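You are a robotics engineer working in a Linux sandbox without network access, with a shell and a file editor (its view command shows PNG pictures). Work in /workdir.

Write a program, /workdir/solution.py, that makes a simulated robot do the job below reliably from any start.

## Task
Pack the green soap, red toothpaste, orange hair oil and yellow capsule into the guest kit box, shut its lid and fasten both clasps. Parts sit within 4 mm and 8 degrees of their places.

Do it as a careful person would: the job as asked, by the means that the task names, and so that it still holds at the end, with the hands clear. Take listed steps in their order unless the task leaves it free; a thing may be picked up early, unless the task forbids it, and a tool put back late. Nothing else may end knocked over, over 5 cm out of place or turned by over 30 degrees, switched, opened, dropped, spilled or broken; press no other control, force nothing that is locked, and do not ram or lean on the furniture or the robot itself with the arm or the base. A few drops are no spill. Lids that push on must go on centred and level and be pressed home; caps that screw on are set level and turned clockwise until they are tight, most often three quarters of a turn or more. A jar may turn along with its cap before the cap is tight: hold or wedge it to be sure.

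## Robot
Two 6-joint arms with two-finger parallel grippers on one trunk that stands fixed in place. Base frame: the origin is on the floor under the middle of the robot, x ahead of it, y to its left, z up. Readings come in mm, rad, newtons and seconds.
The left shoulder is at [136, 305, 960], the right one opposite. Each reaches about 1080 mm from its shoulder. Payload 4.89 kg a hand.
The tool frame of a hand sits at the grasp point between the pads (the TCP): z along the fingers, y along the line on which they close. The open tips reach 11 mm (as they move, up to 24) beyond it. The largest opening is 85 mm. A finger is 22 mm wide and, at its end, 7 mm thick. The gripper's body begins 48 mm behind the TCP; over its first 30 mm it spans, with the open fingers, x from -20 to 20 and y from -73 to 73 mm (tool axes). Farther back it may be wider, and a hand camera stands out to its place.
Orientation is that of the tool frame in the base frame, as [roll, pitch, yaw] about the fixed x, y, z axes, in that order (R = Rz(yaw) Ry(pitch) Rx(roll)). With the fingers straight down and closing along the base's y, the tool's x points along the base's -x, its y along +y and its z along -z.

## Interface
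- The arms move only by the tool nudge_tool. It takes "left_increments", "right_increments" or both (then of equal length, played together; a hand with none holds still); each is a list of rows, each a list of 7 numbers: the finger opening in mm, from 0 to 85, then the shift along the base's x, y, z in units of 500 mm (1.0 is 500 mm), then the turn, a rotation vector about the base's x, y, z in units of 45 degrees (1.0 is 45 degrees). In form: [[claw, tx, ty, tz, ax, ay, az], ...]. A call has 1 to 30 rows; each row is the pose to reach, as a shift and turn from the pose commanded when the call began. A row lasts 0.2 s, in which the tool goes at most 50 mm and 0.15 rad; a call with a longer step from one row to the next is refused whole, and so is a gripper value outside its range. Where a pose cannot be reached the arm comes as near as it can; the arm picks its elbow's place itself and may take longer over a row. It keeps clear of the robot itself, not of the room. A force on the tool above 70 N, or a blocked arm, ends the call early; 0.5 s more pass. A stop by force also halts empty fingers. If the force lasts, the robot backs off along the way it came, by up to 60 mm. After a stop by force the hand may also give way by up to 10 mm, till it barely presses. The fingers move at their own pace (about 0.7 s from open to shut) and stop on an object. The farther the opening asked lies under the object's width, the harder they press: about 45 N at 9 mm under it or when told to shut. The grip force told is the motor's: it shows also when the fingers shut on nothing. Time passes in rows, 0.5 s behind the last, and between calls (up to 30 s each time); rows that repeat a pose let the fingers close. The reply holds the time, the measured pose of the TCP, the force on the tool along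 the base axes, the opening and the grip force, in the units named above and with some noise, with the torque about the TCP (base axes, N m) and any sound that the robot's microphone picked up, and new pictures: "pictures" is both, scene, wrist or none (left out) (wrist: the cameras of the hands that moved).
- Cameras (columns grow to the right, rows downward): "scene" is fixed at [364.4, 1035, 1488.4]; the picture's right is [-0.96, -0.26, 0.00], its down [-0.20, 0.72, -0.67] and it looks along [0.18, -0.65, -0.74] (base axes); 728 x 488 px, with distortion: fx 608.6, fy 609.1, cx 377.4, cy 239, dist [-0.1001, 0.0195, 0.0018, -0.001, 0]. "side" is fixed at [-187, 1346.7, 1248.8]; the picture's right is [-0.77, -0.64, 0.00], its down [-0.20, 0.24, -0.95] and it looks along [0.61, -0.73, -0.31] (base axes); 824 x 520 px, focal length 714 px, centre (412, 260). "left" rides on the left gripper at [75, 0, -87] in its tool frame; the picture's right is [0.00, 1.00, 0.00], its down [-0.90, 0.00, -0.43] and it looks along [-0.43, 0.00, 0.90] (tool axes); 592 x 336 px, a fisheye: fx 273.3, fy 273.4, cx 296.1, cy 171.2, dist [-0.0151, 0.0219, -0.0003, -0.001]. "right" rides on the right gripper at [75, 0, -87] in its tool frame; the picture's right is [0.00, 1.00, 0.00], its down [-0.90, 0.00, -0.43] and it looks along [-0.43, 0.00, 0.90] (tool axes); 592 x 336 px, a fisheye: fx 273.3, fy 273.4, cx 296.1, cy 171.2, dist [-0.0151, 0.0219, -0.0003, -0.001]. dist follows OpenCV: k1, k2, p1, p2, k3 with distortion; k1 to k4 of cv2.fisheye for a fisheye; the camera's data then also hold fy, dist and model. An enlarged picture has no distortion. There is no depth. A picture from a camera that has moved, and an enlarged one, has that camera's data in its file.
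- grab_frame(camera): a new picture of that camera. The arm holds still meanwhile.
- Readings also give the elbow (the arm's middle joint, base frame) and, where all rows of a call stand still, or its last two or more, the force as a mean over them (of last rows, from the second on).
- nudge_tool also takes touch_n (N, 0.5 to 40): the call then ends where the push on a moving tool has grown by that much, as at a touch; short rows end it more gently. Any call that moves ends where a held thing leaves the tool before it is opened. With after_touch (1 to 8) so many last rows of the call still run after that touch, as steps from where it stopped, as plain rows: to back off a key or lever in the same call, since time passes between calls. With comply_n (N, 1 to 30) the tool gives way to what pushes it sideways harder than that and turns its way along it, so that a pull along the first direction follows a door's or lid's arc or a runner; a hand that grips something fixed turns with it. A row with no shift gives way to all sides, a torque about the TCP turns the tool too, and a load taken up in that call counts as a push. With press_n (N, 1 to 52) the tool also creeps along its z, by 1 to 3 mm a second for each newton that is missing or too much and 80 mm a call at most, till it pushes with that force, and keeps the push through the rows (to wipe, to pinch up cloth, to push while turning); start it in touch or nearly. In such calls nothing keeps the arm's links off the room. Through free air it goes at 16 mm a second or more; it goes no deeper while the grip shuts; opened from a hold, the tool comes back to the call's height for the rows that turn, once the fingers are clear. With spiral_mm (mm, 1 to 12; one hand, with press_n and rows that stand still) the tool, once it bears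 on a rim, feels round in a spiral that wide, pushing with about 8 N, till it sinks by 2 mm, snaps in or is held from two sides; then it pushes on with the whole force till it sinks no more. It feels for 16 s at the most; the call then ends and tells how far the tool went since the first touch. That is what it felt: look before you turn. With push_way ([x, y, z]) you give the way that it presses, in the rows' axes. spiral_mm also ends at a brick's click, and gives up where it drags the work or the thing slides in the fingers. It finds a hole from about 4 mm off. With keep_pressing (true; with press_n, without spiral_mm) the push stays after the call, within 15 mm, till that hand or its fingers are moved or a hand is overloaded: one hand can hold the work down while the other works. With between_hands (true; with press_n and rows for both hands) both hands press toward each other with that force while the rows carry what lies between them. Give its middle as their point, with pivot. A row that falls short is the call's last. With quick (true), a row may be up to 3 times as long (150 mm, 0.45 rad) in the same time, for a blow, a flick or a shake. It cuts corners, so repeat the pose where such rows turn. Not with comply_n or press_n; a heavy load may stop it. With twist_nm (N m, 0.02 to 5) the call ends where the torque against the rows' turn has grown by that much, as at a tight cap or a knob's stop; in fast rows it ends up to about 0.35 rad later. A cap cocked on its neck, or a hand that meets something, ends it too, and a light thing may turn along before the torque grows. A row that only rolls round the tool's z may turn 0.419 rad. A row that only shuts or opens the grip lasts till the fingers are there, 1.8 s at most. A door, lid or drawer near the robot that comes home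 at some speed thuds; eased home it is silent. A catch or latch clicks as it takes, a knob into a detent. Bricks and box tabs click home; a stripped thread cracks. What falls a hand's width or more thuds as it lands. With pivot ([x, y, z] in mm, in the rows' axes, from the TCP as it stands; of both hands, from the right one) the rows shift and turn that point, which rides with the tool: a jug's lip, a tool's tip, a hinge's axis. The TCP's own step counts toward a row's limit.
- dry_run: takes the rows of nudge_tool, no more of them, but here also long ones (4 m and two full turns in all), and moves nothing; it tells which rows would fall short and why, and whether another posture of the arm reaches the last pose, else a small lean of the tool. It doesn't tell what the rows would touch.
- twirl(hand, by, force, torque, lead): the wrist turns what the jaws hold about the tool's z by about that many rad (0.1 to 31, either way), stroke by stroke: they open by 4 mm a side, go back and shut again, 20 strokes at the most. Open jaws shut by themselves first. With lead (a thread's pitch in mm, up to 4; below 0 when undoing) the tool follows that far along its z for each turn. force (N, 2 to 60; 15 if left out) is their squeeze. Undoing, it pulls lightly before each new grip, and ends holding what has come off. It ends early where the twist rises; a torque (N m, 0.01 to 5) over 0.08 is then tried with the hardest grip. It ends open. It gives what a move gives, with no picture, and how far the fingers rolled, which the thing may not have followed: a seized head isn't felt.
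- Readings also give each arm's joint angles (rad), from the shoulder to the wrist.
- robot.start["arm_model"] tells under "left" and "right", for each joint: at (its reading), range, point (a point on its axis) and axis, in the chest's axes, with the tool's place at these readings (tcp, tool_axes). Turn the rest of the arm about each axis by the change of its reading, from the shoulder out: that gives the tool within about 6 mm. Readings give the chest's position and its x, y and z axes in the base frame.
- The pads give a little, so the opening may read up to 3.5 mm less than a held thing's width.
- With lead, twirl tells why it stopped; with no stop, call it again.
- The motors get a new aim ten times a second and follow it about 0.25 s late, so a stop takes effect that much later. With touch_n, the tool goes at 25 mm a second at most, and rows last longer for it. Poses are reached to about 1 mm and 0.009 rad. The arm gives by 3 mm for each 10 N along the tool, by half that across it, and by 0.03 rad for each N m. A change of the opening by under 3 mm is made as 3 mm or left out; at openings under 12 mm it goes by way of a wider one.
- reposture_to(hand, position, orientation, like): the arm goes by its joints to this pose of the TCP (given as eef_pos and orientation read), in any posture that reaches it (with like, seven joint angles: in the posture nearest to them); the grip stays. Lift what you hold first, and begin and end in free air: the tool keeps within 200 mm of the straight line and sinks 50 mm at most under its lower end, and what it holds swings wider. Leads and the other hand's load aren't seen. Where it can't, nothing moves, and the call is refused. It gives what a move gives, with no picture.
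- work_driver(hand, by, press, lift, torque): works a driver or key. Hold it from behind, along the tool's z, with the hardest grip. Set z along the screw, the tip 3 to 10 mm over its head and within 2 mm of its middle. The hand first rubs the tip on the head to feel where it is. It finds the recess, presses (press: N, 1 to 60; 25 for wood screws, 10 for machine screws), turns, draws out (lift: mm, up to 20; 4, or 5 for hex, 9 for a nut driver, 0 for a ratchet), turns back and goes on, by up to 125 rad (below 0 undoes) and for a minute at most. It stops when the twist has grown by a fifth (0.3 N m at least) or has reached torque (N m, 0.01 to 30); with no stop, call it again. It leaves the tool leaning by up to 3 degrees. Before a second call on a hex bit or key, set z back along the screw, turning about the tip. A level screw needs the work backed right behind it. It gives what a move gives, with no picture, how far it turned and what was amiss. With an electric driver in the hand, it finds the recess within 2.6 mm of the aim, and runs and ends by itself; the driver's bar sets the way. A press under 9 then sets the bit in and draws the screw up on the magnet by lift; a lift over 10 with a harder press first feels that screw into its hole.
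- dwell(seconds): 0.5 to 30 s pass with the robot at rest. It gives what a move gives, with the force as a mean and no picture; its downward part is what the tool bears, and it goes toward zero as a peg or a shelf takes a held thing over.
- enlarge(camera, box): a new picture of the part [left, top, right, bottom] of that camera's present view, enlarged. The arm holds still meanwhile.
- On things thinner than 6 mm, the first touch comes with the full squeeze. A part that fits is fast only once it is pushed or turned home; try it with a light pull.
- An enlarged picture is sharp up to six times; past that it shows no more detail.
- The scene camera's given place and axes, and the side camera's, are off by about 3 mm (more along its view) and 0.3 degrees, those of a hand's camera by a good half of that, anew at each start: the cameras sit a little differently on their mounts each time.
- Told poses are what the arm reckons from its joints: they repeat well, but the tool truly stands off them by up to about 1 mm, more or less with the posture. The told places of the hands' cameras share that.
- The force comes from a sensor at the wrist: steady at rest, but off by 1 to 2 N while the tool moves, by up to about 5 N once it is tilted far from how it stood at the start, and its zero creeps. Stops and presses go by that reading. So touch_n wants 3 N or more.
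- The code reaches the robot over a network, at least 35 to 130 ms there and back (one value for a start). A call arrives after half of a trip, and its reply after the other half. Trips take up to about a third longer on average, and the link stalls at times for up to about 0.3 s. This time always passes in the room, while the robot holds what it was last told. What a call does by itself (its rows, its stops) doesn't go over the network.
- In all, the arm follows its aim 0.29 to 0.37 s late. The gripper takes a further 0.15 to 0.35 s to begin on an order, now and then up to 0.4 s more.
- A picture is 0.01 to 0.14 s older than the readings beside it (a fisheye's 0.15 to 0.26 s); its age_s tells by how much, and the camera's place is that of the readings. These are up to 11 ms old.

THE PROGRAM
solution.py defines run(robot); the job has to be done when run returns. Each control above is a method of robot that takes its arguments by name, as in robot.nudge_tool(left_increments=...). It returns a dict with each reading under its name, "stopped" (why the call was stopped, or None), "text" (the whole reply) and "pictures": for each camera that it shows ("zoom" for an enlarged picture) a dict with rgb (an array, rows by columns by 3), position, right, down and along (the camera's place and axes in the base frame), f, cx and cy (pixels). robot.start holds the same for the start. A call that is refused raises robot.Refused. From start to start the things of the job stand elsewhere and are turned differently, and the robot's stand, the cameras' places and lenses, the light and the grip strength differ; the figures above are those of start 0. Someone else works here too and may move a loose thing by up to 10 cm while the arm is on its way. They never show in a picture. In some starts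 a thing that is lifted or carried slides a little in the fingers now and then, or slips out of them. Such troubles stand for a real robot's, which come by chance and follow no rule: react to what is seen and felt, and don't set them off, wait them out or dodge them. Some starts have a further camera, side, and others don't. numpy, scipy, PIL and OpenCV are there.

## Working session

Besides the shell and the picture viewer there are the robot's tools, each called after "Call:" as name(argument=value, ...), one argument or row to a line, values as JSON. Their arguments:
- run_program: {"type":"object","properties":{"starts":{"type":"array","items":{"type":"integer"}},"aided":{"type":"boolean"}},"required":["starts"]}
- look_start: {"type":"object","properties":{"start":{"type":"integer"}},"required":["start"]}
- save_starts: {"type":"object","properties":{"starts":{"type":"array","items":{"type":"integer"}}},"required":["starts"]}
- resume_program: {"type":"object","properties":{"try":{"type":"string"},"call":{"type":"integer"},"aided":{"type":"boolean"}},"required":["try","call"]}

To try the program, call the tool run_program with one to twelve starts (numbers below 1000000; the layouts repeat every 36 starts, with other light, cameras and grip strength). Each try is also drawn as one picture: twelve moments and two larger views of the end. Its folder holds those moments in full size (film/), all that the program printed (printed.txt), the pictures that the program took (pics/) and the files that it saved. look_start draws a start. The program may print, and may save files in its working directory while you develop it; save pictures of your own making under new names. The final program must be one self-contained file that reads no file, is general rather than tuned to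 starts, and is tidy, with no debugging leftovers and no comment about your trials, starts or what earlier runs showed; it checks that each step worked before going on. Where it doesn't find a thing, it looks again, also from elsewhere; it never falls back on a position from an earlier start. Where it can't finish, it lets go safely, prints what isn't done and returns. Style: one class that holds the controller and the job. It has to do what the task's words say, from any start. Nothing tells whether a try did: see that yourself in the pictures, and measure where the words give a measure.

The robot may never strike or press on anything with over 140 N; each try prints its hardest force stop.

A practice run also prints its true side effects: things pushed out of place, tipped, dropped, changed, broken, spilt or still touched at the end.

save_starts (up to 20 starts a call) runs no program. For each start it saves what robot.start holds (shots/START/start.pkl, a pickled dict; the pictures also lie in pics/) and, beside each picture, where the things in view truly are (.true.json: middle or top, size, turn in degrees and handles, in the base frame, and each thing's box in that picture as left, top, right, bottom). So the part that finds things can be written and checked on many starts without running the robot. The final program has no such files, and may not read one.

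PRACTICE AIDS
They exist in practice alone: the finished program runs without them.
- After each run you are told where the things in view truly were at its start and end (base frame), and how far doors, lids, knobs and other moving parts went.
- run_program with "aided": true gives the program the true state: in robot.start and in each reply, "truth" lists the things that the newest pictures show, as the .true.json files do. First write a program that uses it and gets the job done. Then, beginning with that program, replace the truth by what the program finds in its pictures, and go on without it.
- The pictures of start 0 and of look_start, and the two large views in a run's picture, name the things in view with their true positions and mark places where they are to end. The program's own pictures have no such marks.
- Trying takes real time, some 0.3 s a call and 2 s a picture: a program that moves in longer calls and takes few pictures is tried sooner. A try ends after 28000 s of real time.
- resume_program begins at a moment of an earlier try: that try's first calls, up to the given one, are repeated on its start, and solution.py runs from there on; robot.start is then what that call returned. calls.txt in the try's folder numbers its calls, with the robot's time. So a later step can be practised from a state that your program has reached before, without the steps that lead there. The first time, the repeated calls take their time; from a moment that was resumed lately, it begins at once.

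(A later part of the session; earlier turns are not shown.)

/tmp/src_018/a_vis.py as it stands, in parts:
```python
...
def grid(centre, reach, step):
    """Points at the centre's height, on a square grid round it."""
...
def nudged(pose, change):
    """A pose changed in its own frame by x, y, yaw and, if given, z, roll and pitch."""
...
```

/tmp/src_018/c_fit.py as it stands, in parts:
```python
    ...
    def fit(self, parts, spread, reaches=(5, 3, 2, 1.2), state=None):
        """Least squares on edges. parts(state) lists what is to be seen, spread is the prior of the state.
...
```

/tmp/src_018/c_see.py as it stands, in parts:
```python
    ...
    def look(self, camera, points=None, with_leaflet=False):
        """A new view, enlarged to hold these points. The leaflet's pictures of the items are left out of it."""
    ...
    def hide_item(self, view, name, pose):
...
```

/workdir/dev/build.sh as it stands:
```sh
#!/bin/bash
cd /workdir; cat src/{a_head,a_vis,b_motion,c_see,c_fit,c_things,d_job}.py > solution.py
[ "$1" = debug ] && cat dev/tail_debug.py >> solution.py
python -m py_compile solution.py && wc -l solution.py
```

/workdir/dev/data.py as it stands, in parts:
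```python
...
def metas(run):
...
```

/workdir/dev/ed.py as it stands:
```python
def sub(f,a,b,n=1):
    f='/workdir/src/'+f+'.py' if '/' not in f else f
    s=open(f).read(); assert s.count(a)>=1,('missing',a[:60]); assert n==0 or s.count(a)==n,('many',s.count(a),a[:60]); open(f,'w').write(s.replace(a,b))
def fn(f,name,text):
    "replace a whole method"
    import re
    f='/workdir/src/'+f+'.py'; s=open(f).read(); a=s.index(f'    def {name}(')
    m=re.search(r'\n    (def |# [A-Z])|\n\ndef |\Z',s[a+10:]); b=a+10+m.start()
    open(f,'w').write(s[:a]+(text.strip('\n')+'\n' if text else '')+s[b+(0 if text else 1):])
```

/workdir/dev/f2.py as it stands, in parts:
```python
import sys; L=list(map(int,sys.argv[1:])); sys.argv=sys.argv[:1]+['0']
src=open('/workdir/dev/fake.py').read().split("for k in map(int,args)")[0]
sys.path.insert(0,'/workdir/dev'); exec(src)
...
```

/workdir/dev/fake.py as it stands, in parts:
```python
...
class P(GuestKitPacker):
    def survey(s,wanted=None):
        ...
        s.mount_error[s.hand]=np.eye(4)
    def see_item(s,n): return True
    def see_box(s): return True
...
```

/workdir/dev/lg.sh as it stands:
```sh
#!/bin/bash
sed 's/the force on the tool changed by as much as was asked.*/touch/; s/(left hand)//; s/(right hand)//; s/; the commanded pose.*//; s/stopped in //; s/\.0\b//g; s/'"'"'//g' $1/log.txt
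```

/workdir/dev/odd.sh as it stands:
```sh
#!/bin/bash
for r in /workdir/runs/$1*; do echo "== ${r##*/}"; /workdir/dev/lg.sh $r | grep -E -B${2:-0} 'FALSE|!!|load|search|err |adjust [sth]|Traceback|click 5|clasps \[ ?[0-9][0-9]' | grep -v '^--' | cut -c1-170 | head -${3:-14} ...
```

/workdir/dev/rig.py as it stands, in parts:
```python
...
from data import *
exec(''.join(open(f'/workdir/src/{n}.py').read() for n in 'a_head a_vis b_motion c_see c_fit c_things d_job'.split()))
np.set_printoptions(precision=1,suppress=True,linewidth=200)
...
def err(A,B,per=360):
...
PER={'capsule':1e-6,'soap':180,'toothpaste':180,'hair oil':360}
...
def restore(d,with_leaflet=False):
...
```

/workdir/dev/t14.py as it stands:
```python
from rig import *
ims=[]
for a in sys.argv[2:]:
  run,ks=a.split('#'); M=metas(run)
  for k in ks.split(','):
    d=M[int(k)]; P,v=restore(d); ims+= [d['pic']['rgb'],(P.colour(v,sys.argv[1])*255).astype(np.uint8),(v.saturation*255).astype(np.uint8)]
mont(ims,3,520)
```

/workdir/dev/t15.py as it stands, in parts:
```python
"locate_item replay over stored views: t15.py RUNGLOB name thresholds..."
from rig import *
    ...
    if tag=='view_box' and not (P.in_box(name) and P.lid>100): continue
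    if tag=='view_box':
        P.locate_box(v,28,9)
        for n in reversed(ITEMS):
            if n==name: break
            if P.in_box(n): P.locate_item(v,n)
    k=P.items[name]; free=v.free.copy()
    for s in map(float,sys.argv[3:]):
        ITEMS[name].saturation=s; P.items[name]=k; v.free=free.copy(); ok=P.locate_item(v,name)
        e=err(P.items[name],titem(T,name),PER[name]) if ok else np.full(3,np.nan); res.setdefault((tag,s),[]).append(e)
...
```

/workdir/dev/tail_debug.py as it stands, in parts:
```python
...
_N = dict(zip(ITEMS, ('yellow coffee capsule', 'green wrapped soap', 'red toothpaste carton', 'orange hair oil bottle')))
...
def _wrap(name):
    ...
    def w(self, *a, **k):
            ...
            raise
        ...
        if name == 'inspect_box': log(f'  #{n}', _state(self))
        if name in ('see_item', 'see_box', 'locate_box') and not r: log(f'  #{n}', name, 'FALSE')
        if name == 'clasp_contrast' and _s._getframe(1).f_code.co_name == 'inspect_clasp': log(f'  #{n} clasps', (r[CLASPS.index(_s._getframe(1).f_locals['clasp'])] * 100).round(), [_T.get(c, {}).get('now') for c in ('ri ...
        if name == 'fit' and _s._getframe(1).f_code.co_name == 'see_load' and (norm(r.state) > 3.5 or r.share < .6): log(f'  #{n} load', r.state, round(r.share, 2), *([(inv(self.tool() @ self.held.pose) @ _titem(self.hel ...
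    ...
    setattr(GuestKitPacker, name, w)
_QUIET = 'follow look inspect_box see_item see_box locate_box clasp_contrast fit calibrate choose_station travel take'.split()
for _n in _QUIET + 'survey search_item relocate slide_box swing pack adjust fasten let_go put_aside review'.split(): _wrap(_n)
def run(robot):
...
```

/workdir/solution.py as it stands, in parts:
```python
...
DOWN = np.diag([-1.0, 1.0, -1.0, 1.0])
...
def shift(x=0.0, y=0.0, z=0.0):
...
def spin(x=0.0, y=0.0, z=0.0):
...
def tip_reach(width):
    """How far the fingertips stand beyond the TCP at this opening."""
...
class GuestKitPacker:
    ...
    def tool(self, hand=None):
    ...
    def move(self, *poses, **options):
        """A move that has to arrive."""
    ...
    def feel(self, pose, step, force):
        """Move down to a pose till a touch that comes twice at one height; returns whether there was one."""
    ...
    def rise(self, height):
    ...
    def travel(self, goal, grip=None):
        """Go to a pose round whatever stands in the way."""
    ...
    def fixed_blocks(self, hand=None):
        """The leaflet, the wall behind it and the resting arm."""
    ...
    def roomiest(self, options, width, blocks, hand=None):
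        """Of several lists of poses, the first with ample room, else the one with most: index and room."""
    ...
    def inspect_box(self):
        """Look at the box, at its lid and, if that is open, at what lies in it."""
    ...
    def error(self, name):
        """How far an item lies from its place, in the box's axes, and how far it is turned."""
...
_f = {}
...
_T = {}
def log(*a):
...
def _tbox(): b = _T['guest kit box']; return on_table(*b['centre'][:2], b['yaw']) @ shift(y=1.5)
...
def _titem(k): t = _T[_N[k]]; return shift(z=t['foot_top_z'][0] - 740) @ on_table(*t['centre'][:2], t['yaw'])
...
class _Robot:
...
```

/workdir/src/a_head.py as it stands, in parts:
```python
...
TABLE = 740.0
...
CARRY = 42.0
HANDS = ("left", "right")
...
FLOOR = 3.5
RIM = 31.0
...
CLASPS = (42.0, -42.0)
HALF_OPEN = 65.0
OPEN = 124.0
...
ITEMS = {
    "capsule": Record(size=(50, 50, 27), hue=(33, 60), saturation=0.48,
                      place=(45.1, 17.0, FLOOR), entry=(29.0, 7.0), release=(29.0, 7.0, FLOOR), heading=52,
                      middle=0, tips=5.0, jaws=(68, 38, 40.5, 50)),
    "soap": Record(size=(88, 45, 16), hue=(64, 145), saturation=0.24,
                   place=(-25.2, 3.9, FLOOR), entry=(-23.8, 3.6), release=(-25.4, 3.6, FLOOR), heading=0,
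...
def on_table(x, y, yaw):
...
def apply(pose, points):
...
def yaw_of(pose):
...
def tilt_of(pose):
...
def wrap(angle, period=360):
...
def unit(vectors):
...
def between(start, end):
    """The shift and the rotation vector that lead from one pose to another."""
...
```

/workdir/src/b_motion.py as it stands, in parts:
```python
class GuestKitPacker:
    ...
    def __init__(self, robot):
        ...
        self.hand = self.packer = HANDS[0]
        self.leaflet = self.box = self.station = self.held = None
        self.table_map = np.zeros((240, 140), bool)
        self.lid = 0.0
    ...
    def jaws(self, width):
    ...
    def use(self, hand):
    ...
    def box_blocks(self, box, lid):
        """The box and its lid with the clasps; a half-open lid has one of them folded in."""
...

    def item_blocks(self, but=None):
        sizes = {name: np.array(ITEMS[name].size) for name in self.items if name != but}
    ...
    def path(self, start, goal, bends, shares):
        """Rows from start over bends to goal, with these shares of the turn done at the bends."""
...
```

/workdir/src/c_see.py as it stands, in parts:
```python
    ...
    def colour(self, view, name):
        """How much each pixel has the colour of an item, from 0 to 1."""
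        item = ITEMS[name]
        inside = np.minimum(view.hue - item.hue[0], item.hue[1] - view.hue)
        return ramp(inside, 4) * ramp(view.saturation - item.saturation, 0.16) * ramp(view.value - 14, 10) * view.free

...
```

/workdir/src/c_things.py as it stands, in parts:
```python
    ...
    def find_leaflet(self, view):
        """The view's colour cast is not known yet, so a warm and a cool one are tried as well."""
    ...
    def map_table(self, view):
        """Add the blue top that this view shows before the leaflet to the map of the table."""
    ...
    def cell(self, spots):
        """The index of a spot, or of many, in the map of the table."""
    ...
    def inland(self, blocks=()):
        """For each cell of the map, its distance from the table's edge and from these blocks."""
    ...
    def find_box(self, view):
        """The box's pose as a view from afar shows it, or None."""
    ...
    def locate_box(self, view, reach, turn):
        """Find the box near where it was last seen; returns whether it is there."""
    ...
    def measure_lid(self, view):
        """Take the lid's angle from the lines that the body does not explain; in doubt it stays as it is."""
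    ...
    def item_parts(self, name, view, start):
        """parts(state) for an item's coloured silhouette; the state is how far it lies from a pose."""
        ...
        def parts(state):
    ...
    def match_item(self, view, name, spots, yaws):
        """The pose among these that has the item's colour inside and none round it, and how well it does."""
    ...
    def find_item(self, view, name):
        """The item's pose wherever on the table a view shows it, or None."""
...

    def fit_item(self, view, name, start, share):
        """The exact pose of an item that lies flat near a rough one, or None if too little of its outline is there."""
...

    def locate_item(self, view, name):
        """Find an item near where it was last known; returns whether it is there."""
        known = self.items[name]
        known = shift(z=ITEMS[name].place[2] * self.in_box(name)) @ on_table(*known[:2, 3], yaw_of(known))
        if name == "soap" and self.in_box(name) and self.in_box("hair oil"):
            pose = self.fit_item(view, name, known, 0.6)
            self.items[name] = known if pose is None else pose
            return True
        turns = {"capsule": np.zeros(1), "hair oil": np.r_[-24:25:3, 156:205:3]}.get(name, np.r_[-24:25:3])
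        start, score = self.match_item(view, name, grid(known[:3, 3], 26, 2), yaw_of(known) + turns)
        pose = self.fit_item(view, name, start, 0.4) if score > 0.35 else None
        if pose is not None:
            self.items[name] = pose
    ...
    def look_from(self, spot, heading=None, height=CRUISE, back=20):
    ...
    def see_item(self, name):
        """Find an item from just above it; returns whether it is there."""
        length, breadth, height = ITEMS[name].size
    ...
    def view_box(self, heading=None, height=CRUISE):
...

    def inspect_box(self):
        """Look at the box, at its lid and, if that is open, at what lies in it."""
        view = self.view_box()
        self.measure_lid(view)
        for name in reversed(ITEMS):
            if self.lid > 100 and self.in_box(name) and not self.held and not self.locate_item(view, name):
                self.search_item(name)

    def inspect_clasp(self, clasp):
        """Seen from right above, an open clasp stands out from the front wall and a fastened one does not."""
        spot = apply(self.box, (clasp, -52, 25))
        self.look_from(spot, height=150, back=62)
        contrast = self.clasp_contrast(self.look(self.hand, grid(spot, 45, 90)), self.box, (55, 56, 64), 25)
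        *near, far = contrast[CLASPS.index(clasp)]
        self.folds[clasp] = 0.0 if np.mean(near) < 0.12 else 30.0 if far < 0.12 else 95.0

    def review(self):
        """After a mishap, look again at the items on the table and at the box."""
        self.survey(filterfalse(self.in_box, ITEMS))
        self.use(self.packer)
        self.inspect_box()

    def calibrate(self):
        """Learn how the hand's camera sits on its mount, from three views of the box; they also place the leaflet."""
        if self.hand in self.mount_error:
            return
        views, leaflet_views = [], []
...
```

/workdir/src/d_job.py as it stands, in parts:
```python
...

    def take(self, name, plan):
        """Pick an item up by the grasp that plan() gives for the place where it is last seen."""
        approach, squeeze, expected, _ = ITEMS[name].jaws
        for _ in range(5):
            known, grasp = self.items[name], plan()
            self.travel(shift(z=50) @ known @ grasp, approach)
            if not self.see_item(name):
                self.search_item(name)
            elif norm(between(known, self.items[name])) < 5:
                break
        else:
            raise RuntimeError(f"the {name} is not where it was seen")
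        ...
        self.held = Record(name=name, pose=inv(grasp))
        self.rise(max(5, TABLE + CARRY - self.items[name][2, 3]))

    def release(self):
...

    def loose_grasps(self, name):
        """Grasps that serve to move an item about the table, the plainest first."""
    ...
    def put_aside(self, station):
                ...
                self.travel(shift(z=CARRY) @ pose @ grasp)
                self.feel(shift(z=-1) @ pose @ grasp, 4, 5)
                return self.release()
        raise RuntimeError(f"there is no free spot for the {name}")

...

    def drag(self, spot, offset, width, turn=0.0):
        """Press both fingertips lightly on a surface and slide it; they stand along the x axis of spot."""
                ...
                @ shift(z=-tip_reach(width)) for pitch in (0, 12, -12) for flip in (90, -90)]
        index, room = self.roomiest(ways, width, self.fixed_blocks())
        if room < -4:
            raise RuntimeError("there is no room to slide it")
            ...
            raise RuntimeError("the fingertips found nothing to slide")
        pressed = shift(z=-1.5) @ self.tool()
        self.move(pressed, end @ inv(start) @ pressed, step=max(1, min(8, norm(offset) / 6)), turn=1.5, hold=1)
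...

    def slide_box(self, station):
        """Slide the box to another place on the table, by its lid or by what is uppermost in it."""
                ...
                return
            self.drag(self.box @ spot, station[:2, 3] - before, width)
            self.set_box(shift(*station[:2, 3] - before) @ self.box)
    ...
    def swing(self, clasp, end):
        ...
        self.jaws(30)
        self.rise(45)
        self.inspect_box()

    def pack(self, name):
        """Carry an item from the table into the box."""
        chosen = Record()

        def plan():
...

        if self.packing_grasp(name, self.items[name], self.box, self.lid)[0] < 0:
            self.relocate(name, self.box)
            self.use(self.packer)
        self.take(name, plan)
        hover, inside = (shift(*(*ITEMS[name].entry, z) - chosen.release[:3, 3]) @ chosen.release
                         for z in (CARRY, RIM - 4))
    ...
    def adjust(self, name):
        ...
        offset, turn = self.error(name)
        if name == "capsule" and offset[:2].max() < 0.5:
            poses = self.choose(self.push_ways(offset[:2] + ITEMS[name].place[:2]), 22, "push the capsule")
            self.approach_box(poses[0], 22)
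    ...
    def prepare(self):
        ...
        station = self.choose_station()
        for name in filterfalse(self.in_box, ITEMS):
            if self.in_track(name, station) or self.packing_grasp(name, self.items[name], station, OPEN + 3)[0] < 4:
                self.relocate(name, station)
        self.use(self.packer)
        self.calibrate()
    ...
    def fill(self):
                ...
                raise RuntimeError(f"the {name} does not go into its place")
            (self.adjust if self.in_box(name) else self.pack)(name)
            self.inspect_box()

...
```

```bash
cd /workdir; dev/odd.sh 019 | grep -v 'row [45] : touch' | head -40; dev/lg.sh runs/019_start43231 | cut -c1-200 | sed -n '14,70p'
```

```text
== 019_start10822
  #25 load [-0.1  0.3 -0.1 -4.  -0.   0.7] 0.96
     303.3 err [ 0.1  0.3 -2.7] F [-1.4 -0.2 20.1] w 63.2 heard: click
== 019_start14423
== 019_start18024
     7 err [-0.3 -1.6 -0.1] F [ 0.2 -0.4  0.1] w 85.1
     169.8 err [ 0.7 -0.  -1.7] F [0.5 0.1 3. ] w 44.8
     171.6 err [-0.1 -0.2  1.9] F [-0.4  0.4 -0.2] w 48
     243.4 err [ 0.9  0.6 -1.2] F [-3.  -0.2  2.8] w 12.8
     246.9 err [-0.7  0.2  1.6] F [-1.9 -0.7 -0.6] w 30.1
== 019_start21625
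     197.4 err [ 0.2  0.3 -2.1] F [0.4 0.2 1.1] w 27.2 row 2 : touch
     198.3 err [-0.1 -0.2 -2. ] F [-0.3 -1.   4. ] w 27.2
     202.2 err [ 0.4 -0.5  2.3] F [-0.3  0.1 -0.6] w 32.3
     220.7 err [-0.5  1.1 -1.7] F [ 0.7 -0.6  4.5] w 12.7
     224.7 err [ 0.1 -0.9  1.6] F [0.2 0.4 0. ] w 30
== 019_start25226
     90.3 err [-0.4  0.3 -2.7] F [0.2 0.1 0.5] w 40.8 row 1 : touch
     91.6 err [-0.4  0.3 -2.6] F [ 0.  -0.2  0.3] w 40.8 row 2 : touch
     222.8 err [-1.5 -0.7 -0.8] F [ 1.9 -0.1  4.4] w 12.8
== 019_start28827
== 019_start32428
== 019_start36029
     99.4 err [-0.3  0.2 -2.9] F [-0.2  0.7  1.5] w 40.3 row 1 : touch
     101 err [-0.  -0.2 -2.8] F [0.6 0.8 1.2] w 40.3 row 2 : touch
     241.5 err [-0.8 -0.6 -2. ] F [ 0.4 -0.4  6.4] w 12.8
     245.6 err [0.  1.  2.8] F [-1.6 -0.2  2.1] w 30.1
== 019_start39630
== 019_start43231
     172.5 err [ -0.4  -0.6 -20.7] F [0.2 0.  0. ] w 44.8 row 3 : touch
     174.9 err [ 0.3 -0.  -1.5] F [0.4 0.2 1. ] w 44.8 row 7 : touch
adjust toothpaste r t 206
adjust toothpaste r t 224
adjust toothpaste r t 239
adjust toothpaste r t 256
adjust toothpaste r t 271
adjust toothpaste r t 300
adjust toothpaste r t 318
adjust toothpaste r t 333
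adjust toothpaste r t 350
  #13 box [ 453.9 -584.2] -164 lid 124
pack capsule r t 102
     122.6 err [ 0.5 -0.  -0.8] F [ 0.4 -0.2  0.2] w 40.8 row 5 : touch
  #16 box [ 454.  -584.4] -164 lid 123 c[-15.2  -9.3   0.    0. ]
adjust capsule r t 128
  #18 box [ 454.1 -584.3] -164 lid 124.5 c[-0.8  0.7  0.   0. ]
pack soap r t 148
     172.5 err [ -0.4  -0.6 -20.7] F [0.2 0.  0. ] w 44.8 row 3 : touch
     174.9 err [ 0.3 -0.  -1.5] F [0.4 0.2 1. ] w 44.8 row 7 : touch
  #21 box [ 455.3 -585.7] -165 lid 124 s[-0.1 -0.8  0.   0.7]
pack toothpaste r t 181
  #25 box [ 455.4 -586. ] -165 lid 124 t[21.9 -0.6  0.  -0.2]
adjust toothpaste r t 206
  #26 box [ 468.4 -583.3] -165 lid 123.5 t[-7.1 -0.7  0.  -0.3]
adjust toothpaste r t 224
  #27 box [ 463.  -585.2] -165 lid 123.5 t[-6.5 -0.9  0.  -0.2]
adjust toothpaste r t 239
  #28 box [ 457.2 -587.1] -165 lid 123.5 t[-6.4 -1.1  0.  -0.1]
adjust toothpaste r t 256
  #29 box [ 451.6 -588.4] -165 lid 123.5 t[-6. -1.  0.  0.]
adjust toothpaste r t 271
  #30 box [ 448.  -590.9] -165 lid 124 t[-5.9 -1.1  0.   0. ]
let_go r t 288
review r t 291
survey r t 291
  #31 survey leaflet [ 513. -681.] -180
  #32 box [ 448.1 -590.2] -165 lid 124.5 t[-5.6 -0.3  0.  -0.1]
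adjust toothpaste r t 300
  #33 box [ 443.9 -591.6] -165 lid 124.5 t[-4.8 -0.9  0.   0. ]
adjust toothpaste r t 318
  #34 box [ 441.6 -593.2] -165 lid 124.5 t[-3.1 -0.8  0.   0. ]
adjust toothpaste r t 333
  #35 box [ 441.2 -595. ] -164 lid 125 t[-3.1 -0.7  0.   0. ]
adjust toothpaste r t 350
  #36 box [ 439.7 -595.6] -165 lid 125 t[-3.  -0.9  0.   0.2]
pack hair oil r t 366
     391.3 err [-0.1  0.6 -0.6] F [0.2 0.1 1.2] w 27.3 row 2 : touch
  #39 box [ 440.2 -595.6] -165 lid 122.5 t[-3.3 -0.4  0.  -0.1] h[ 0.2 -0.1  0.   0.5]
swing -42 65 r t 397
     412.1 err [ 0.5 -0.7 -1.5] F [-1.   0.7  5.6] w 12.7
     415.6 err [-0.6  0.8  2. ] F [-0.8 -0.4  0.8] w 30
  #41 box [ 439.7 -594.6] -164 lid 68.5
swing 42 0 r t 419
  #43 box [ 440.8 -595.5] -165 lid 0
fasten 42 r t 436
     click 63 6
fasten -42 r t 457
     click 63 6
  #46 box [ 441.9 -594.1] -165 lid 0
  #47 clasps [-2.  0.  0.] [None, None]
  #48 clasps [-6. -0.  1.] [None, None]
```

```bash
cd /workdir/dev; python t14.py toothpaste '019_start43231#25'; grep enlarge ../runs/019_start43231/calls.txt | sed -n '26,28p'
```

```text
115 206.3 s enlarge
123 223.6 s enlarge
131 239.3 s enlarge
```

View /workdir/dev/a.png

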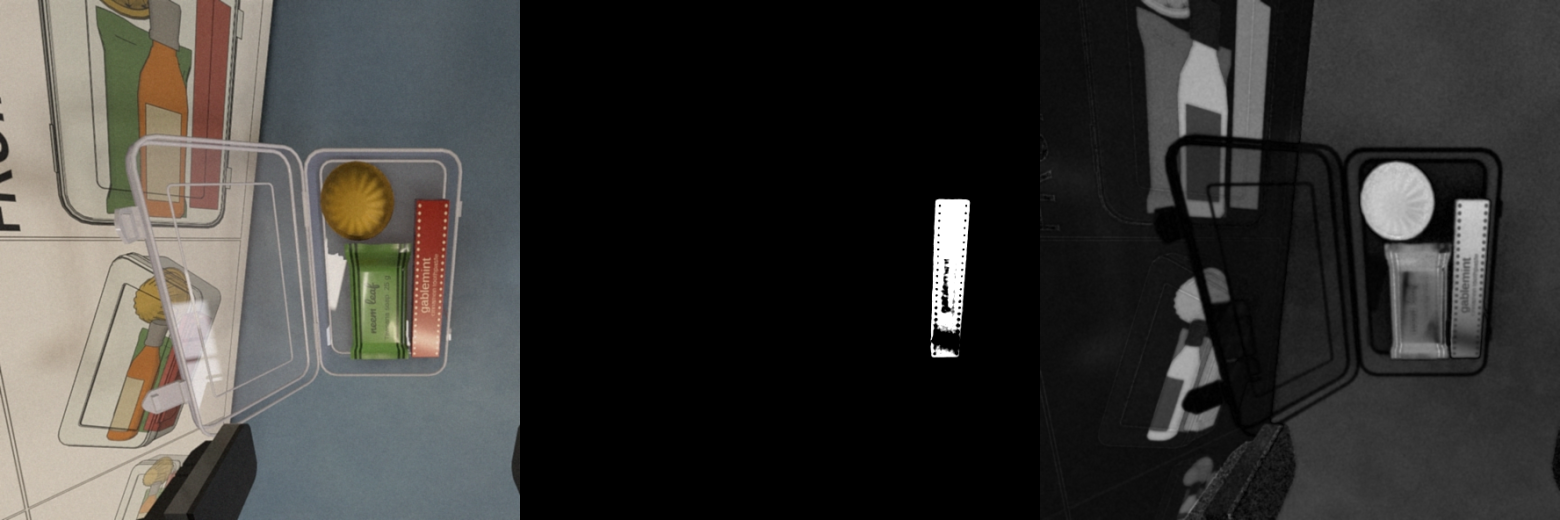

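```bash
cd /workdir; cat > dev/resume.py <<'E'
"resume.py RUN k exp.py : solution.py = debug build that starts from the state of look k and runs exp(P); prints the call number"
from rig import *
import base64,zlib,subprocess
run,k,exp=sys.argv[1:4]; d=metas(run)[int(k)]; st=d['state']; st.pop('readings')
subprocess.run(['/workdir/dev/build.sh','debug'])
open('/workdir/solution.py','a').write(open(exp).read()+f'''
def run(robot):
    import base64, zlib
    _f.clear(); _T.clear()
    r = _Robot(robot); start = dict(robot.dwell(seconds=0.5)); start['pictures'] = {{}}
    for c in ('scene', 'left', 'right'): start['pictures'].update(robot.grab_frame(camera=c)['pictures'])
    P = object.__new__(GuestKitPacker); P.robot = r; P.cameras = start['pictures']; P.readings = start; P.station = None
    vars(P).update(_p.loads(zlib.decompress(base64.b64decode({base64.b64encode(zlib.compress(pickle.dumps(st)))!r}))))
    try: exp(P)
    except Exception: log(_tb.format_exc()); raise
''')
print('call',[l for l in open(f'/workdir/runs/{run}/calls.txt') if 'enlarge' in l][int(k)])
E
cat > /tmp/x.py <<'E'
def exp(P):
    name='toothpaste'
    def F(): return np.array(P.robot.dwell(seconds=.5)[P.hand+'_ft_force'])
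    P.inspect_box()
    for dy,depth,dx in ((0,1.5,4),(3,1.5,4),(3,.5,4),(3,0.2,-4),(0,.5,-4),(3,3,4),(3,-.2,-4)):
        a=(inv(_tbox())@_titem(name))[:3,3]; b=P.box
        start=P.items[name]@shift(0,0,19); start=shift(*dy*P.box[:3,1])@start
        ways=[np.array([shift(z=35)@start,start])@spin(z=f)@DOWN@shift(z=-tip_reach(36)) for f in (90,-90)]
        above,start=ways[P.roomiest(ways,36,P.fixed_blocks())[0]]
        P.travel(above,36); P.move(shift(z=6)@start,step=5); f0=F()
        P.feel(shift(z=-5)@start,1,3); f1=F(); z=P.tool()[2,3]-start[2,3]
        p=shift(z=-depth)@P.tool(); P.move(p,hold=1); f2=F()
        P.move(shift(*dx*P.box[:3,0])@P.tool(),step=1,hold=1); f3=F(); P.rise(40); P.inspect_box()
        log('EXP',dy,depth,dx,'z',round(z,1),f1-f0,f2-f0,f3-f0,'item',P.error(name)[0],'true',(inv(_tbox())@_titem(name))[:3,3]-a,'box',(inv(b)@P.box)[:2,3])
E
cd dev; python resume.py 019_start43231 26 /tmp/x.py
```

```text
1503 solution.py
call 123 223.6 s enlarge
```

Call:
resume_program(
  try="019_start43231",
  call=123,
  aided=true,
)

```text
start 43231: the program ran to its end; ended at 355 s after 97 calls; force stops 0; side effects: none; picture: runs/020_start43231/film.png
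truly, at the start (base frame, mm): guest kit box middle [450.0, -596.0, 756.0], turned -165.0 degrees; red toothpaste carton middle [639.0, -449.0, 749.0], turned 158.0 degrees; green wrapped soap middle [683.0, -545.0, 748.0], turned -84.0 degrees; yellow coffee capsule middle [333.0, -474.0, 753.0], turned 80.0 degrees; orange hair oil bottle middle [495.0, -410.0, 748.0], turned -142.0 degrees; left clasp middle [476.0, -529.0, 780.0], turned to 95.0 degrees (shut 0.0, open 95.0); right clasp middle [395.0, -552.0, 780.0], turned to 95.0 degrees (shut 0.0, open 95.0); guest box lid middle [451.0, -597.0, 780.0], turned to -0.0 degrees (shut 0.0, open 170.0); leaflet middle [510.0, -779.0, 873.0], turned 180.0 degrees
truly, at the end (base frame, mm): guest kit box middle [463.0, -582.0, 756.0], turned -165.0 degrees; red toothpaste carton middle [466.0, -550.0, 753.0], turned -165.0 degrees; green wrapped soap middle [489.0, -580.0, 752.0], turned -164.0 degrees; yellow coffee capsule middle [425.0, -612.0, 757.0], turned 144.0 degrees; orange hair oil bottle middle [495.0, -410.0, 748.0], turned -142.0 degrees; right clasp middle [450.0, -696.0, 858.0], turned to 41.2 degrees (shut 0.0, open 95.0); left clasp middle [534.0, -683.0, 854.0], turned to 95.0 degrees (shut 0.0, open 95.0); guest box lid middle [484.0, -661.0, 806.0], turned to 124.8 degrees (shut 0.0, open 170.0); leaflet middle [510.0, -779.0, 873.0], turned 180.0 degrees; ink pad middle [500.0, 580.0, 748.0], turned -90.0 degrees; packing slip pad middle [310.0, 650.0, 744.0], turned -94.0 degrees
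truly, parts that move: left clasp turns from 0 (shut) to 95 (open) degrees: 95 at the start, 95 to 95 on the way, 95 at the end; right clasp turns from 0 (shut) to 95 (open) degrees: 95 at the start, 41.2 to 95 on the way, 41.2 at the end; guest box lid turns from 0 (shut) to 170 (open) degrees: -0 at the start, -0 to 124.8 on the way, 124.8 at the end
```

```bash
cd /workdir; r=$(ls -d runs/020*); dev/lg.sh $r | grep -vE '^  #| err ' | cut -c1-220
```

```text
EXP 0 1.5 4 z 8.3 [ 0.7 -0.8 -6.2] [ 1.1 -0.8 -3.9] [ 1.6 -0.2 -2.9] item [-7.1 -0.8  0. ] true [-0.  0.  0.] box [2.9 0.2]
EXP 3 1.5 4 z -0.1 [0.2 0.7 0.3] [-0.2  0.5  2.7] [0.9 0.8 3.1] item [-4.2 -0.7  0. ] true [3.2 0.2 0. ] box [-0. -0.]
EXP 3 0.5 4 z -0.4 [-0.3  0.1  0.5] [-0.2 -0.2  0.5] [ 0.1 -0.9  2.5] item [-0.5 -0.8  0. ] true [3.2 0.2 0. ] box [ 0.  -0.3]
EXP 3 0.2 -4 z -0.3 [-0.3  0.8  0.7] [-0.1  0.6  0.3] [-0.5  0.3  0.1] item [-1.6 -1.1  0. ] true [-1.2 -0.7  0. ] box [-0.2  0.2]
EXP 0 0.5 -4 z -0.3 [0.  0.1 0.5] [-0.1  0.1  0.2] [-0.7  0.   2.9] item [-3.1 -0.9  0. ] true [-1.   0.3  0. ] box [-1.1 -1. ]
EXP 3 3 4 z -0.5 [-0.1 -0.4  0.4] [-0.7  0.1  7.1] [1.6 0.4 7.2] item [-2.7 -1.1  0. ] true [0. 0. 0.] box [3.1 0.6]
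EXP 3 -0.2 -4 z -0.2 [0.1 0.4 0.7] [0.1 0.3 0.5] [0.2 0.4 0.3] item [-2.9 -1.   0. ] true [0. 0. 0.] box [-0.1  0.1]
```

```bash
cd /workdir && python - <<'E'
import sys; sys.path.insert(0,'dev')
from ed import *
sub('c_see','''        """How much each pixel has the colour of an item, from 0 to 1."""
        item = ITEMS[name]
        inside = np.minimum(view.hue - item.hue[0], item.hue[1] - view.hue)
''','''        """How much each pixel has the colour of an item, from 0 to 1; glare pales a colour and shifts its hue."""
        item = ITEMS[name]
        inside = np.minimum(view.hue - item.hue[0], item.hue[1] - view.hue) + 35 * np.maximum(0, 0.55 - view.saturation)
''')
fn('c_things','fit_item','''
    def fit_item(self, views, name, starts, flat=True):
        """The best fit of an item near one of these rough poses: its pose and the share of its outline that is there."""
        turn = 0.01 if name == "capsule" else 5
        spread, reaches = ((5, 5, turn), (6, 4, 2.5, 2)) if flat else ((9, 9, turn, 9, 9, 9), (16, 12, 9, 6, 4, 2.5, 2))
        best = Record(pose=starts[0], share=0)
        for start in starts:
            models = [self.item_parts(name, view, start) for view in views]
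            result = self.fit(lambda state: [part for parts in models for part in parts(state)], spread, reaches)
            if result.share > best.share and result.doubt[:2].max() < 1:
                best = Record(pose=nudged(start, result.state), share=result.share)
        return best

    def laid_flat(self, name):
        """The pose that an item has if it lies flat where it was last known."""
        known = self.items[name]
        return shift(z=ITEMS[name].place[2] * self.in_box(name)) @ on_table(*known[:2, 3], yaw_of(known))
''')
fn('c_things','locate_item','''
    def locate_item(self, view, name):
        """Find an item lying flat near where it was last known; returns how far from there it is."""
        known = self.laid_flat(name)
        turns = {"capsule": np.zeros(1), "hair oil": np.r_[-24:25:3, 156:205:3]}.get(name, np.r_[-24:25:3])
        start, score = self.match_item(view, name, grid(known[:3, 3], 26, 2), yaw_of(known) + turns)
        found = self.fit_item([view], name, [known, start])
        if score < 0.35 or found.share < 0.45:
            return np.inf
        self.items[name] = found.pose
        return norm(between(known, found.pose))
''')
sub('c_things','"""Find an item from just above it; returns whether it is there."""','"""Find an item from just above it; returns how far it is from where it was last known."""')
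fn('c_things','search_item','''
    def examine_item(self, name):
        """Look from two sides round where an item was last known; returns whether it is there, flat or not."""
        spot, views = self.items[name][:3, 3], []
        for _ in range(2):
            self.look_from(spot, yaw_of(self.tool() @ DOWN) + 120, back=0)
            views.append(self.look(self.hand, grid(spot, 150, 150)))
            if name != "hair oil":
                self.hide_item(views[-1], "hair oil", self.items["hair oil"])
        starts = [self.items[name]] + [self.find_item(view, name) for view in views]
        free = self.fit_item(views, name, [start for start in starts if start is not None], flat=False)
        if free.share < 0.4:
            return False
        self.items[name] = free.pose
        flat = self.fit_item(views, name, [self.laid_flat(name)])
        if flat.share > 0.8 * free.share:
            self.items[name] = flat.pose
        return True

    def search_item(self, name):
        """Look for an item round the place where it was last known, then on the whole table."""
        if not self.examine_item(name):
            self.survey([name])
            if not self.examine_item(name):
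                raise RuntimeError(f"it is not clear how the {name} lies")
''')
fn('c_things','inspect_box','''
    def inspect_box(self):
        """Look at the box, its lid and what lies open to view in it; what is not as expected gets a closer look."""
        view = self.view_box()
        self.measure_lid(view)
        if self.lid < 100 or self.held:
            return
        for name in filter(self.in_box, reversed(ITEMS)):
            if name != "soap" or not self.in_box("hair oil"):
                known = self.items[name]
                moved = self.locate_item(view, name)
                if moved > 4 or moved > 2 and not self.in_place(name, 2):
                    self.items[name] = known
                    self.search_item(name)
                self.hide_item(view, name, self.items[name])
''')
fn('c_things','review','''
    def review(self):
        """After a mishap, look again at the box, at what has fallen and at the items on the table."""
        fallen, self.fallen = self.fallen, None
        self.survey(name for name in ITEMS if name != fallen and not self.in_box(name))
        self.use(self.packer)
        self.inspect_box()
        if fallen:
            self.search_item(fallen)
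''')
sub('b_motion','self.station = self.held = None','self.station = self.held = self.fallen = None')
sub('b_motion','''    def item_blocks(self, but=None):''','''    def hollow_box_blocks(self):
        """The walls of the box and its lid."""
        walls = [(self.box @ spin(z=turn), low, high) for turn in (0, 180)
                 for low, high in (((-75, 43.5, 0), (75, 47, RIM)), ((71.5, -47, 0), (75, 47, RIM)))]
        return walls + self.box_blocks(self.box, self.lid)[1:]

    def item_blocks(self, but=None):''')
sub('d_job','''            if not self.see_item(name):
                self.search_item(name)
            elif norm(between(known, self.items[name])) < 5:
                break
''','''            moved = self.see_item(name) if tilt_of(known) < 5 else 0
            if moved < 5:
                break
            if moved == np.inf:
                self.search_item(name)
''')
sub('d_job','''    def take(self, name, plan):
        """Pick an item up by the grasp that plan() gives for the place where it is last seen."""
        approach, squeeze, expected, _ = ITEMS[name].jaws
''','''    def take(self, name, plan, approach):
        """Pick an item up by the grasp that plan() gives for the place where it is last seen."""
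        _, squeeze, expected, _ = ITEMS[name].jaws
''')
sub('d_job','''        self.rise(max(5, TABLE + CARRY - self.items[name][2, 3]))
''','''        self.rise(CARRY - np.clip(self.items[name][2, 3] - TABLE, 0, FLOOR))
''')
fn('d_job','relocate','''
    def loose_grasp(self, name, hand, width):
        """The plainest grasp with room that serves to move an item about: (room, grasp)."""
        options = product(self.headings(name), (0,) if name == "capsule" else (0, -14, 14),
                          (0, -10, 10, -20, 20), (0, -6, 6))
        grasps = np.array([self.grasp(name, *option) for option in sorted(options, key=lambda way: norm(way[1:]))])
        table = (np.eye(4), (0, -2000, 0), (2000, 2000, TABLE - 5))
        blocks = self.fixed_blocks(hand) + self.hollow_box_blocks() + self.item_blocks(name) + [table]
        rooms = np.min([self.room(shift(z=z) @ self.items[name] @ grasps, width, blocks, hand) for z in (0, 50)], 0)
        return rooms.max(), grasps[np.argmax(np.minimum(rooms, 4))]

    def relocate(self, name, station):
        """Move an item to a free spot from which it can be packed, or else make room for the fingers at it."""
        wide, *_, narrow = ITEMS[name].jaws
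        ways = [(hand, width) for hand in sorted(HANDS, key=self.packer.__ne__) for width in (wide, narrow + 3)]
        rooms = [min(2, self.loose_grasp(name, *way)[0]) for way in ways]
        hand, width = ways[np.argmax(rooms)]

        def plan():
            room, grasp = self.loose_grasp(name, hand, width)
            if room < -4:
                raise RuntimeError(f"the fingers have no room at the {name}")
            return grasp

        if max(rooms) < -2:
            return self.make_room(name)
        self.use(hand)
        self.take(name, plan, width)
        self.put_aside(station)

    def make_room(self, name):
        """Free an item that the fingers cannot get round: swing the lid off it, or slide it into the open."""
        self.use(self.packer)
        spot = self.items[name][:3, 3]
        if self.in_box(name):
            self.adjust(name)
        elif self.lid > 100 and apply(inv(self.box), spot)[1] > 30:
            self.swing(CLASPS[1], HALF_OPEN)
            self.relocate(name, self.box)
        else:
            clear = self.inland(self.fixed_blocks()[:1] + self.box_blocks(self.box, self.lid) + self.item_blocks(name))
            steps = [35 * spin(z=angle)[:2, 0] for angle in range(0, 360, 20)]
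            self.slide_item(name, max(steps, key=lambda step: clear[self.cell(spot[:2] + step)]))
            self.search_item(name)
''')
fn('d_job','loose_grasps','')
sub('d_job','''        index, room = self.roomiest(ways, width, self.fixed_blocks())
''','''        lid = self.box_blocks(self.box, self.lid)[1:] if self.lid > 8 else []
        index, room = self.roomiest(ways, width, self.fixed_blocks() + lid)
''')
sub('d_job','''    def drag(self, spot, offset, width, turn=0.0):''','''    def drag(self, spot, offset, turn, width, depth):''')
sub('d_job','pressed = shift(z=-1.5) @','pressed = shift(z=-depth) @')
sub('d_job','station[:2, 3] - before, width)','station[:2, 3] - before, 0, width, 1.5 if self.lid < 8 else 3)')
sub('d_job','''    def slide_box(self, station):''','''    def slide_item(self, name, offset, turn=0.0):
        """Slide an item by its top; in the box the fingers keep off the walls, and press too lightly to move it."""
        length, _, height = ITEMS[name].size
        pose = self.items[name]
        top = apply(pose, (1.5 * ITEMS[name].middle, 0, height))
        if self.in_box(name):
            top = apply(self.box, np.clip(apply(inv(self.box), top), (-55, -28.5, 0), (55, 28.5, 99)))
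        self.drag(shift(*top) @ spin(z=yaw_of(pose)), offset, turn, 36 * (length > 60 and tilt_of(pose) < 10), 1.1)
        self.items[name] = shift(*offset) @ pose @ spin(z=turn)

    def slide_box(self, station):''')
sub('d_job','''            self.rise(45)
        else:
            length, _, height = ITEMS[name].size
            spot = self.items[name] @ shift(-15 * (name == "hair oil"), 0, height)
            self.drag(spot, -self.box[:2, :2] @ offset[:2], 36 if length > 60 else 0, -turn)
        self.items[name] = shift(*-self.box[:3, :3] @ offset) @ self.items[name] @ spin(z=-turn)
''','''            self.rise(45)
            self.items[name] = self.box @ shift(*ITEMS[name].place)
        else:
            self.slide_item(name, -self.box[:2, :2] @ offset[:2], -np.clip(turn, -20, 20))
''')
sub('d_job','''        if name == "capsule" and offset[:2].max() < 0.5:
''','''        behind = apply(inv(self.box), self.items[name][:3, 3]) + 33 * unit(offset)
        if name == "capsule" and not self.in_box("soap") and (abs(behind[:2]) < (50, 22)).all():
''')
sub('d_job','''        if self.packing_grasp(name, self.items[name], self.box, self.lid)[0] < 0:
            self.relocate(name, self.box)
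            self.use(self.packer)
        self.take(name, plan)
''','''        if tilt_of(self.items[name]) > 5 or self.packing_grasp(name, self.items[name], self.box, self.lid)[0] < 0:
            self.relocate(name, self.box)
            return self.use(self.packer)
        self.take(name, plan, ITEMS[name].jaws[0])
''')
sub('d_job','''        for name in filterfalse(self.in_box, ITEMS):
            if self.in_track(name, station) or self.packing_grasp(name, self.items[name], station, OPEN + 3)[0] < 4:
                self.relocate(name, station)
''','''        for least, name in product((4, 0), filterfalse(self.in_box, ITEMS)):
            if self.in_track(name, station) or self.packing_grasp(name, self.items[name], station, OPEN + 3)[0] < least:
                self.relocate(name, station)
''')
sub('d_job','''            (self.adjust if self.in_box(name) else self.pack)(name)
''','''            askew = max(tilt_of(self.items[name]), abs(self.error(name)[1])) > 12
            (self.adjust if self.in_box(name) and not askew else self.pack)(name)
''')
sub('d_job','''            self.held = None
        self.jaws(min''','''            self.held, self.fallen = None, name
        self.jaws(min''')
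sub('d_job','''                self.feel(shift(z=-1) @ pose @ grasp, 4, 5)
                return self.release()
''','''                self.feel(shift(z=-1) @ pose @ grasp, 4, 5)
                return self.release()
''')
sub('dev/fake.py','def see_item(s,n): return True','def see_item(s,n): return 0')
sub('dev/tail_debug.py',"if name in ('see_item', 'see_box', 'locate_box') and not r:","if name in ('see_box', 'locate_box', 'examine_item') and not r or name == 'see_item' and r > 15:")
sub('dev/tail_debug.py',"        if name == 'clasp_contrast'","""        if name == 'fit_item' and _s._getframe(1).f_code.co_name == 'examine_item':
            t = _T.get(_N[a[1]]); c = apply(r.pose, (0, 0, ITEMS[a[1]].size[2] / 2))
            log(f'  #{n} examine', round(r.share, 2), apply(inv(self.box), c), round(yaw_of(inv(self.box) @ r.pose)), 'tilt', round(tilt_of(r.pose)), *(['T', apply(inv(self.box), t['centre']), round(wrap(t['yaw'] - yaw_of(self.box))), t.get('tilt')] if t and not k else []))
        if name == 'clasp_contrast'""")
sub('dev/tail_debug.py',"travel take'","travel take fit_item examine_item'")
sub('dev/tail_debug.py',"put_aside review'","put_aside review make_room slide_item'")
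s=open('dev/t15.py').read()
s=s.replace("if P.in_box(n): P.locate_item(v,n)","if P.in_box(n) and n!='soap': P.locate_item(v,n); P.hide_item(v,n,P.items[n])").replace("ok=P.locate_item(v,name)","f=P.fit; R=[]; P.fit=lambda *a,**k:(R.append(f(*a,**k)),R[-1])[1]; ok=P.locate_item(v,name)<1e9; del P.fit; S.append(max(r.share for r in R))").replace("res={}","res={}; S=[]").replace("    if tag=='view_box':\n","    if name=='soap' and P.in_box('hair oil'): continue\n    if tag=='view_box':\n")+"print('share',np.percentile(S,[0,3,10,50]).round(2).tolist())\n"
open('dev/t15.py','w').write(s)
E
cd dev; (python t15.py '01[678]*' toothpaste .24; python t15.py '01[678]*' soap .24) > /tmp/a.txt & (python t15.py '01[678]*' capsule .48;python t15.py '01[78]*' 'hair oil' .48) > /tmp/b.txt; wait; cat /tmp/a.txt /tmp/b.txt; python - <<'E'
from rig import *
P,v=restore(metas('019_start43231')[25]); P.locate_box(v,28,9); print(P.locate_item(v,'toothpaste'),P.error('toothpaste'))
E
```

```text
('see_item', 0.24) 48 fail 0 rms [0.65, 0.4, 0.36] max [1.6 0.9 0.7]
('view_box', 0.24) 50 fail 0 rms [0.59, 0.61, 0.37] max [1.4 1.4 0.8]
share [0.75, 0.88, 0.93, 1.0]
016_start75#22 view_box 0.24 [ 0.5  2.3 -0.9]
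018_start117#23 view_box 0.24 [ 0.2 -2.1 -1.3]
018_start118#28 view_box 0.24 [ 0.6 -2.6 -0.6]
018_start119#20 view_box 0.24 [ 1.3  1.6 -0.8]
('see_item', 0.24) 39 fail 0 rms [0.51, 0.65, 0.3] max [1.1 2.1 0.6]
('view_box', 0.24) 50 fail 0 rms [0.62, 0.86, 0.6] max [1.4 2.6 1.5]
share [0.6, 0.64, 0.75, 0.81]
017_start113#19 view_box 0.48 [nan nan nan]
017_start113#34 view_box 0.48 [nan nan nan]
017_start113#49 view_box 0.48 [nan nan nan]
017_start113#64 view_box 0.48 [nan nan nan]
017_start113#79 view_box 0.48 [nan nan nan]
017_start113#94 view_box 0.48 [nan nan nan]
017_start113#109 view_box 0.48 [nan nan nan]
017_start113#124 view_box 0.48 [nan nan nan]
017_start113#139 view_box 0.48 [nan nan nan]
('see_item', 0.48) 39 fail 0 rms [0.45, 0.53, 0.0] max [1.1 1.5 0. ]
('view_box', 0.48) 130 fail 9 rms [0.61, 0.56, 0.0] max [1.4 1.9 0. ]
share [0.0, 0.0, 0.89, 1.0]
('see_item', 0.48) 34 fail 0 rms [0.63, 0.46, 0.37] max [1.5 1.  0.7]
('view_box', 0.48) 21 fail 0 rms [0.74, 0.43, 0.53] max [1.3 0.8 1.1]
share [0.73, 0.79, 0.84, 0.91]
0.46058977902653336 (array([ 0.4, -0.6,  0. ]), np.float64(-0.0008709744614634474))
```

```bash
cd /workdir/dev; cat > t17.py <<'E'
"survey replay: t17.py RUNGLOB"
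from rig import *
for r in sorted(glob.glob('/workdir/runs/'+sys.argv[1])):
    M=metas(r)
    if len(M)<9 or M[0]['tag']!='overviews': continue
    P,v=restore(M[0]); S=[]; b=P.best_pose; P.best_pose=lambda *a:(S.append(b(*a)),S[-1])[1]; P.find_leaflet(v); ref=M[8]['state']
    o=f"{r[-10:]} leaf {err(P.leaflet,ref['leaflet'])} {S[-1][1]:.1f} n{len(S)//2}"
    P,v=restore(M[1]); b=P.best_pose; P.best_pose=lambda *a:(S.append(b(*a)),S[-1])[1]; P.map_table(v)
    e=err(P.find_box(v),ref['box']); o+=f" box {None if e is None else round(norm(e))} {S[-1][1]:.2f}"
    for n in ITEMS: e=err(P.find_item(v,n),ref['items'][n],PER[n]); o+=f" {n[0]} {None if e is None else round(norm(e))} {S[-1][1]:.2f}"
    print(o)
E
python t17.py '01[67]*' > /tmp/a.txt & python t17.py '01[89]*' > /tmp/b.txt; wait; cat /tmp/a.txt /tmp/b.txt; python t14.py soap '018_start118#28' '018_start117#23'
```

```text
6_start101 leaf [-0.1 -6.2  0. ] 4.7 n1 box 4 0.69 c 0 1.00 s 0 0.95 t 0 0.99 h 0 0.98
16_start72 leaf [-3.1  7.8  0.1] 4.7 n1 box 7 0.57 c 0 1.00 s 0 0.99 t 0 0.91 h 0 0.91
16_start75 leaf [-6.7  4.4  1. ] 4.7 n1 box 7 0.81 c 0 1.00 s 0 0.97 t 6 1.00 h 0 0.97
16_start85 leaf [-4.4  3.  -0.3] 4.6 n1 box 5 0.74 c 0 1.00 s 0 0.96 t 6 1.00 h 0 0.90
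7_start108 leaf [-4.   6.9  0.4] 4.9 n1 box 6 0.57 c 0 1.00 s 0 0.99 t 0 0.92 h 0 0.91
7_start109 leaf [-3.8 -0.3  1.3] 4.7 n1 box 5 0.68 c 0 1.00 s 0 0.97 t 0 1.00 h 0 0.99
7_start110 leaf [-0.5  7.5  0.4] 4.9 n1 box 5 0.84 c 0 1.00 s 0 0.99 t 0 0.95 h 0 0.99
7_start111 leaf [ 4.8  6.9 -1.2] 4.9 n1 box 12 0.87 c 0 1.00 s 0 0.99 t 0 0.99 h 0 0.97
7_start112 leaf [ 3.5  0.3 -0.4] 4.1 n1 box 9 0.81 c 0 1.00 s 0 0.97 t 0 1.00 h 0 0.99
7_start113 leaf [11.2 -2.9  0.1] 5.0 n1 box 4 0.43 c 0 1.00 s 0 0.93 t 4 0.95 h 0 0.80
7_start114 leaf [ 5.6  2.1 -0.2] 3.9 n1 box 12 0.92 c 0 1.00 s 0 0.99 t 0 0.96 h 0 0.87
7_start115 leaf [-3.1  0.4 -0.1] 4.7 n1 box 4 0.85 c 0 1.00 s 0 0.99 t 0 1.00 h 0 0.96
8_start116 leaf [-1.7  0.9  0.2] 4.3 n1 box 30 0.77 c 0 1.00 s 0 0.99 t 3 1.00 h 0 0.98
8_start117 leaf [-0.5  2.2  0.2] 4.6 n1 box 2 0.84 c 0 1.00 s 0 0.98 t 0 1.00 h 0 0.92
8_start118 leaf [ 0.3 -8.7 -0.5] 4.8 n1 box 9 0.51 c 0 1.00 s 0 0.94 t 0 0.97 h 0 0.92
8_start119 leaf [ 1.2  2.1 -0.5] 4.4 n1 box 47 0.77 c 0 1.00 s 0 0.89 t 0 1.00 h 0 0.85
8_start120 leaf [ 4.4  7.  -0.7] 4.8 n1 box 7 0.71 c 0 1.00 s 0 0.98 t 0 0.98 h 0 0.98
8_start121 leaf [-4.   1.7  0.5] 4.6 n1 box 3 0.53 c 0 1.00 s 0 0.96 t 0 1.00 h 0 0.99
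8_start122 leaf [ 0.3  6.8 -0.7] 4.8 n1 box 6 0.78 c 0 1.00 s 6 0.99 t 0 1.00 h 0 0.99
8_start123 leaf [-6.6  3.7  0.4] 4.4 n1 box 10 0.74 c 0 1.00 s 0 0.93 t 0 0.92 h 0 0.99
8_start124 leaf [-0.   3.8  0.5] 4.7 n1 box 4 0.75 c 0 1.00 s 0 0.94 t 3 0.99 h 0 0.94
8_start125 leaf [ 2.5  7.5 -1.3] 4.8 n1 box 8 0.85 c 0 1.00 s 0 0.98 t 0 0.99 h 0 0.96
8_start126 leaf [ 0.4 -6.8  0. ] 4.7 n1 box 3 0.47 c 0 1.00 s 0 0.98 t 0 0.99 h 0 0.95
8_start127 leaf [-1.4  3.4  0.2] 4.8 n1 box 4 0.80 c 0 1.00 s 0 0.98 t 0 1.00 h 0 0.85
start10822 leaf [-4.6 -7.3  1.1] 4.8 n1 box 5 0.87 c 0 1.00 s 0 0.96 t 0 1.00 h 0 0.97
start14423 leaf [0. 0. 0.] 4.2 n1 box 9 0.55 c 0 1.00 s None 1.00 t 0 0.99 h 0 0.68
start18024 leaf [ 2.5  3.8 -0.3] 4.7 n1 box 9 0.96 c 0 1.00 s 0 0.94 t 0 0.99 h 0 0.92
start21625 leaf [-9.5 -9.7  0.9] 4.4 n1 box 9 0.67 c 0 1.00 s 0 0.95 t 3 1.00 h 0 0.93
start25226 leaf [-6.1  2.   0.3] 4.7 n1 box 2 0.74 c 0 1.00 s 0 0.96 t 0 1.00 h 0 0.79
start28827 leaf [-0.9  0.7  0.1] 4.8 n1 box 2 0.85 c 0 1.00 s 0 0.99 t 0 0.98 h 0 0.79
start32428 leaf [ 1.3 -1.   0.2] 4.7 n1 box 5 0.76 c 0 1.00 s 0 0.99 t 0 0.99 h 0 0.86
start36029 leaf [ 1.1 -4.1  0.7] 4.6 n1 box 2 0.51 c 0 1.00 s 0 0.96 t 0 1.00 h 0 0.99
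start39630 leaf [-3.8 -3.1  0.4] 4.6 n1 box 2 0.69 c 0 1.00 s 0 0.98 t 0 1.00 h 0 0.96
start43231 leaf [4.1 1.9 0.1] 4.4 n1 box 6 0.63 c 0 1.00 s 0 0.97 t 0 0.99 h 0 0.94
_start7221 leaf [-7.2  8.7 -0.1] 4.9 n1 box 9 0.71 c 0 1.00 s 0 0.95 t 0 0.99 h 0 0.97
```

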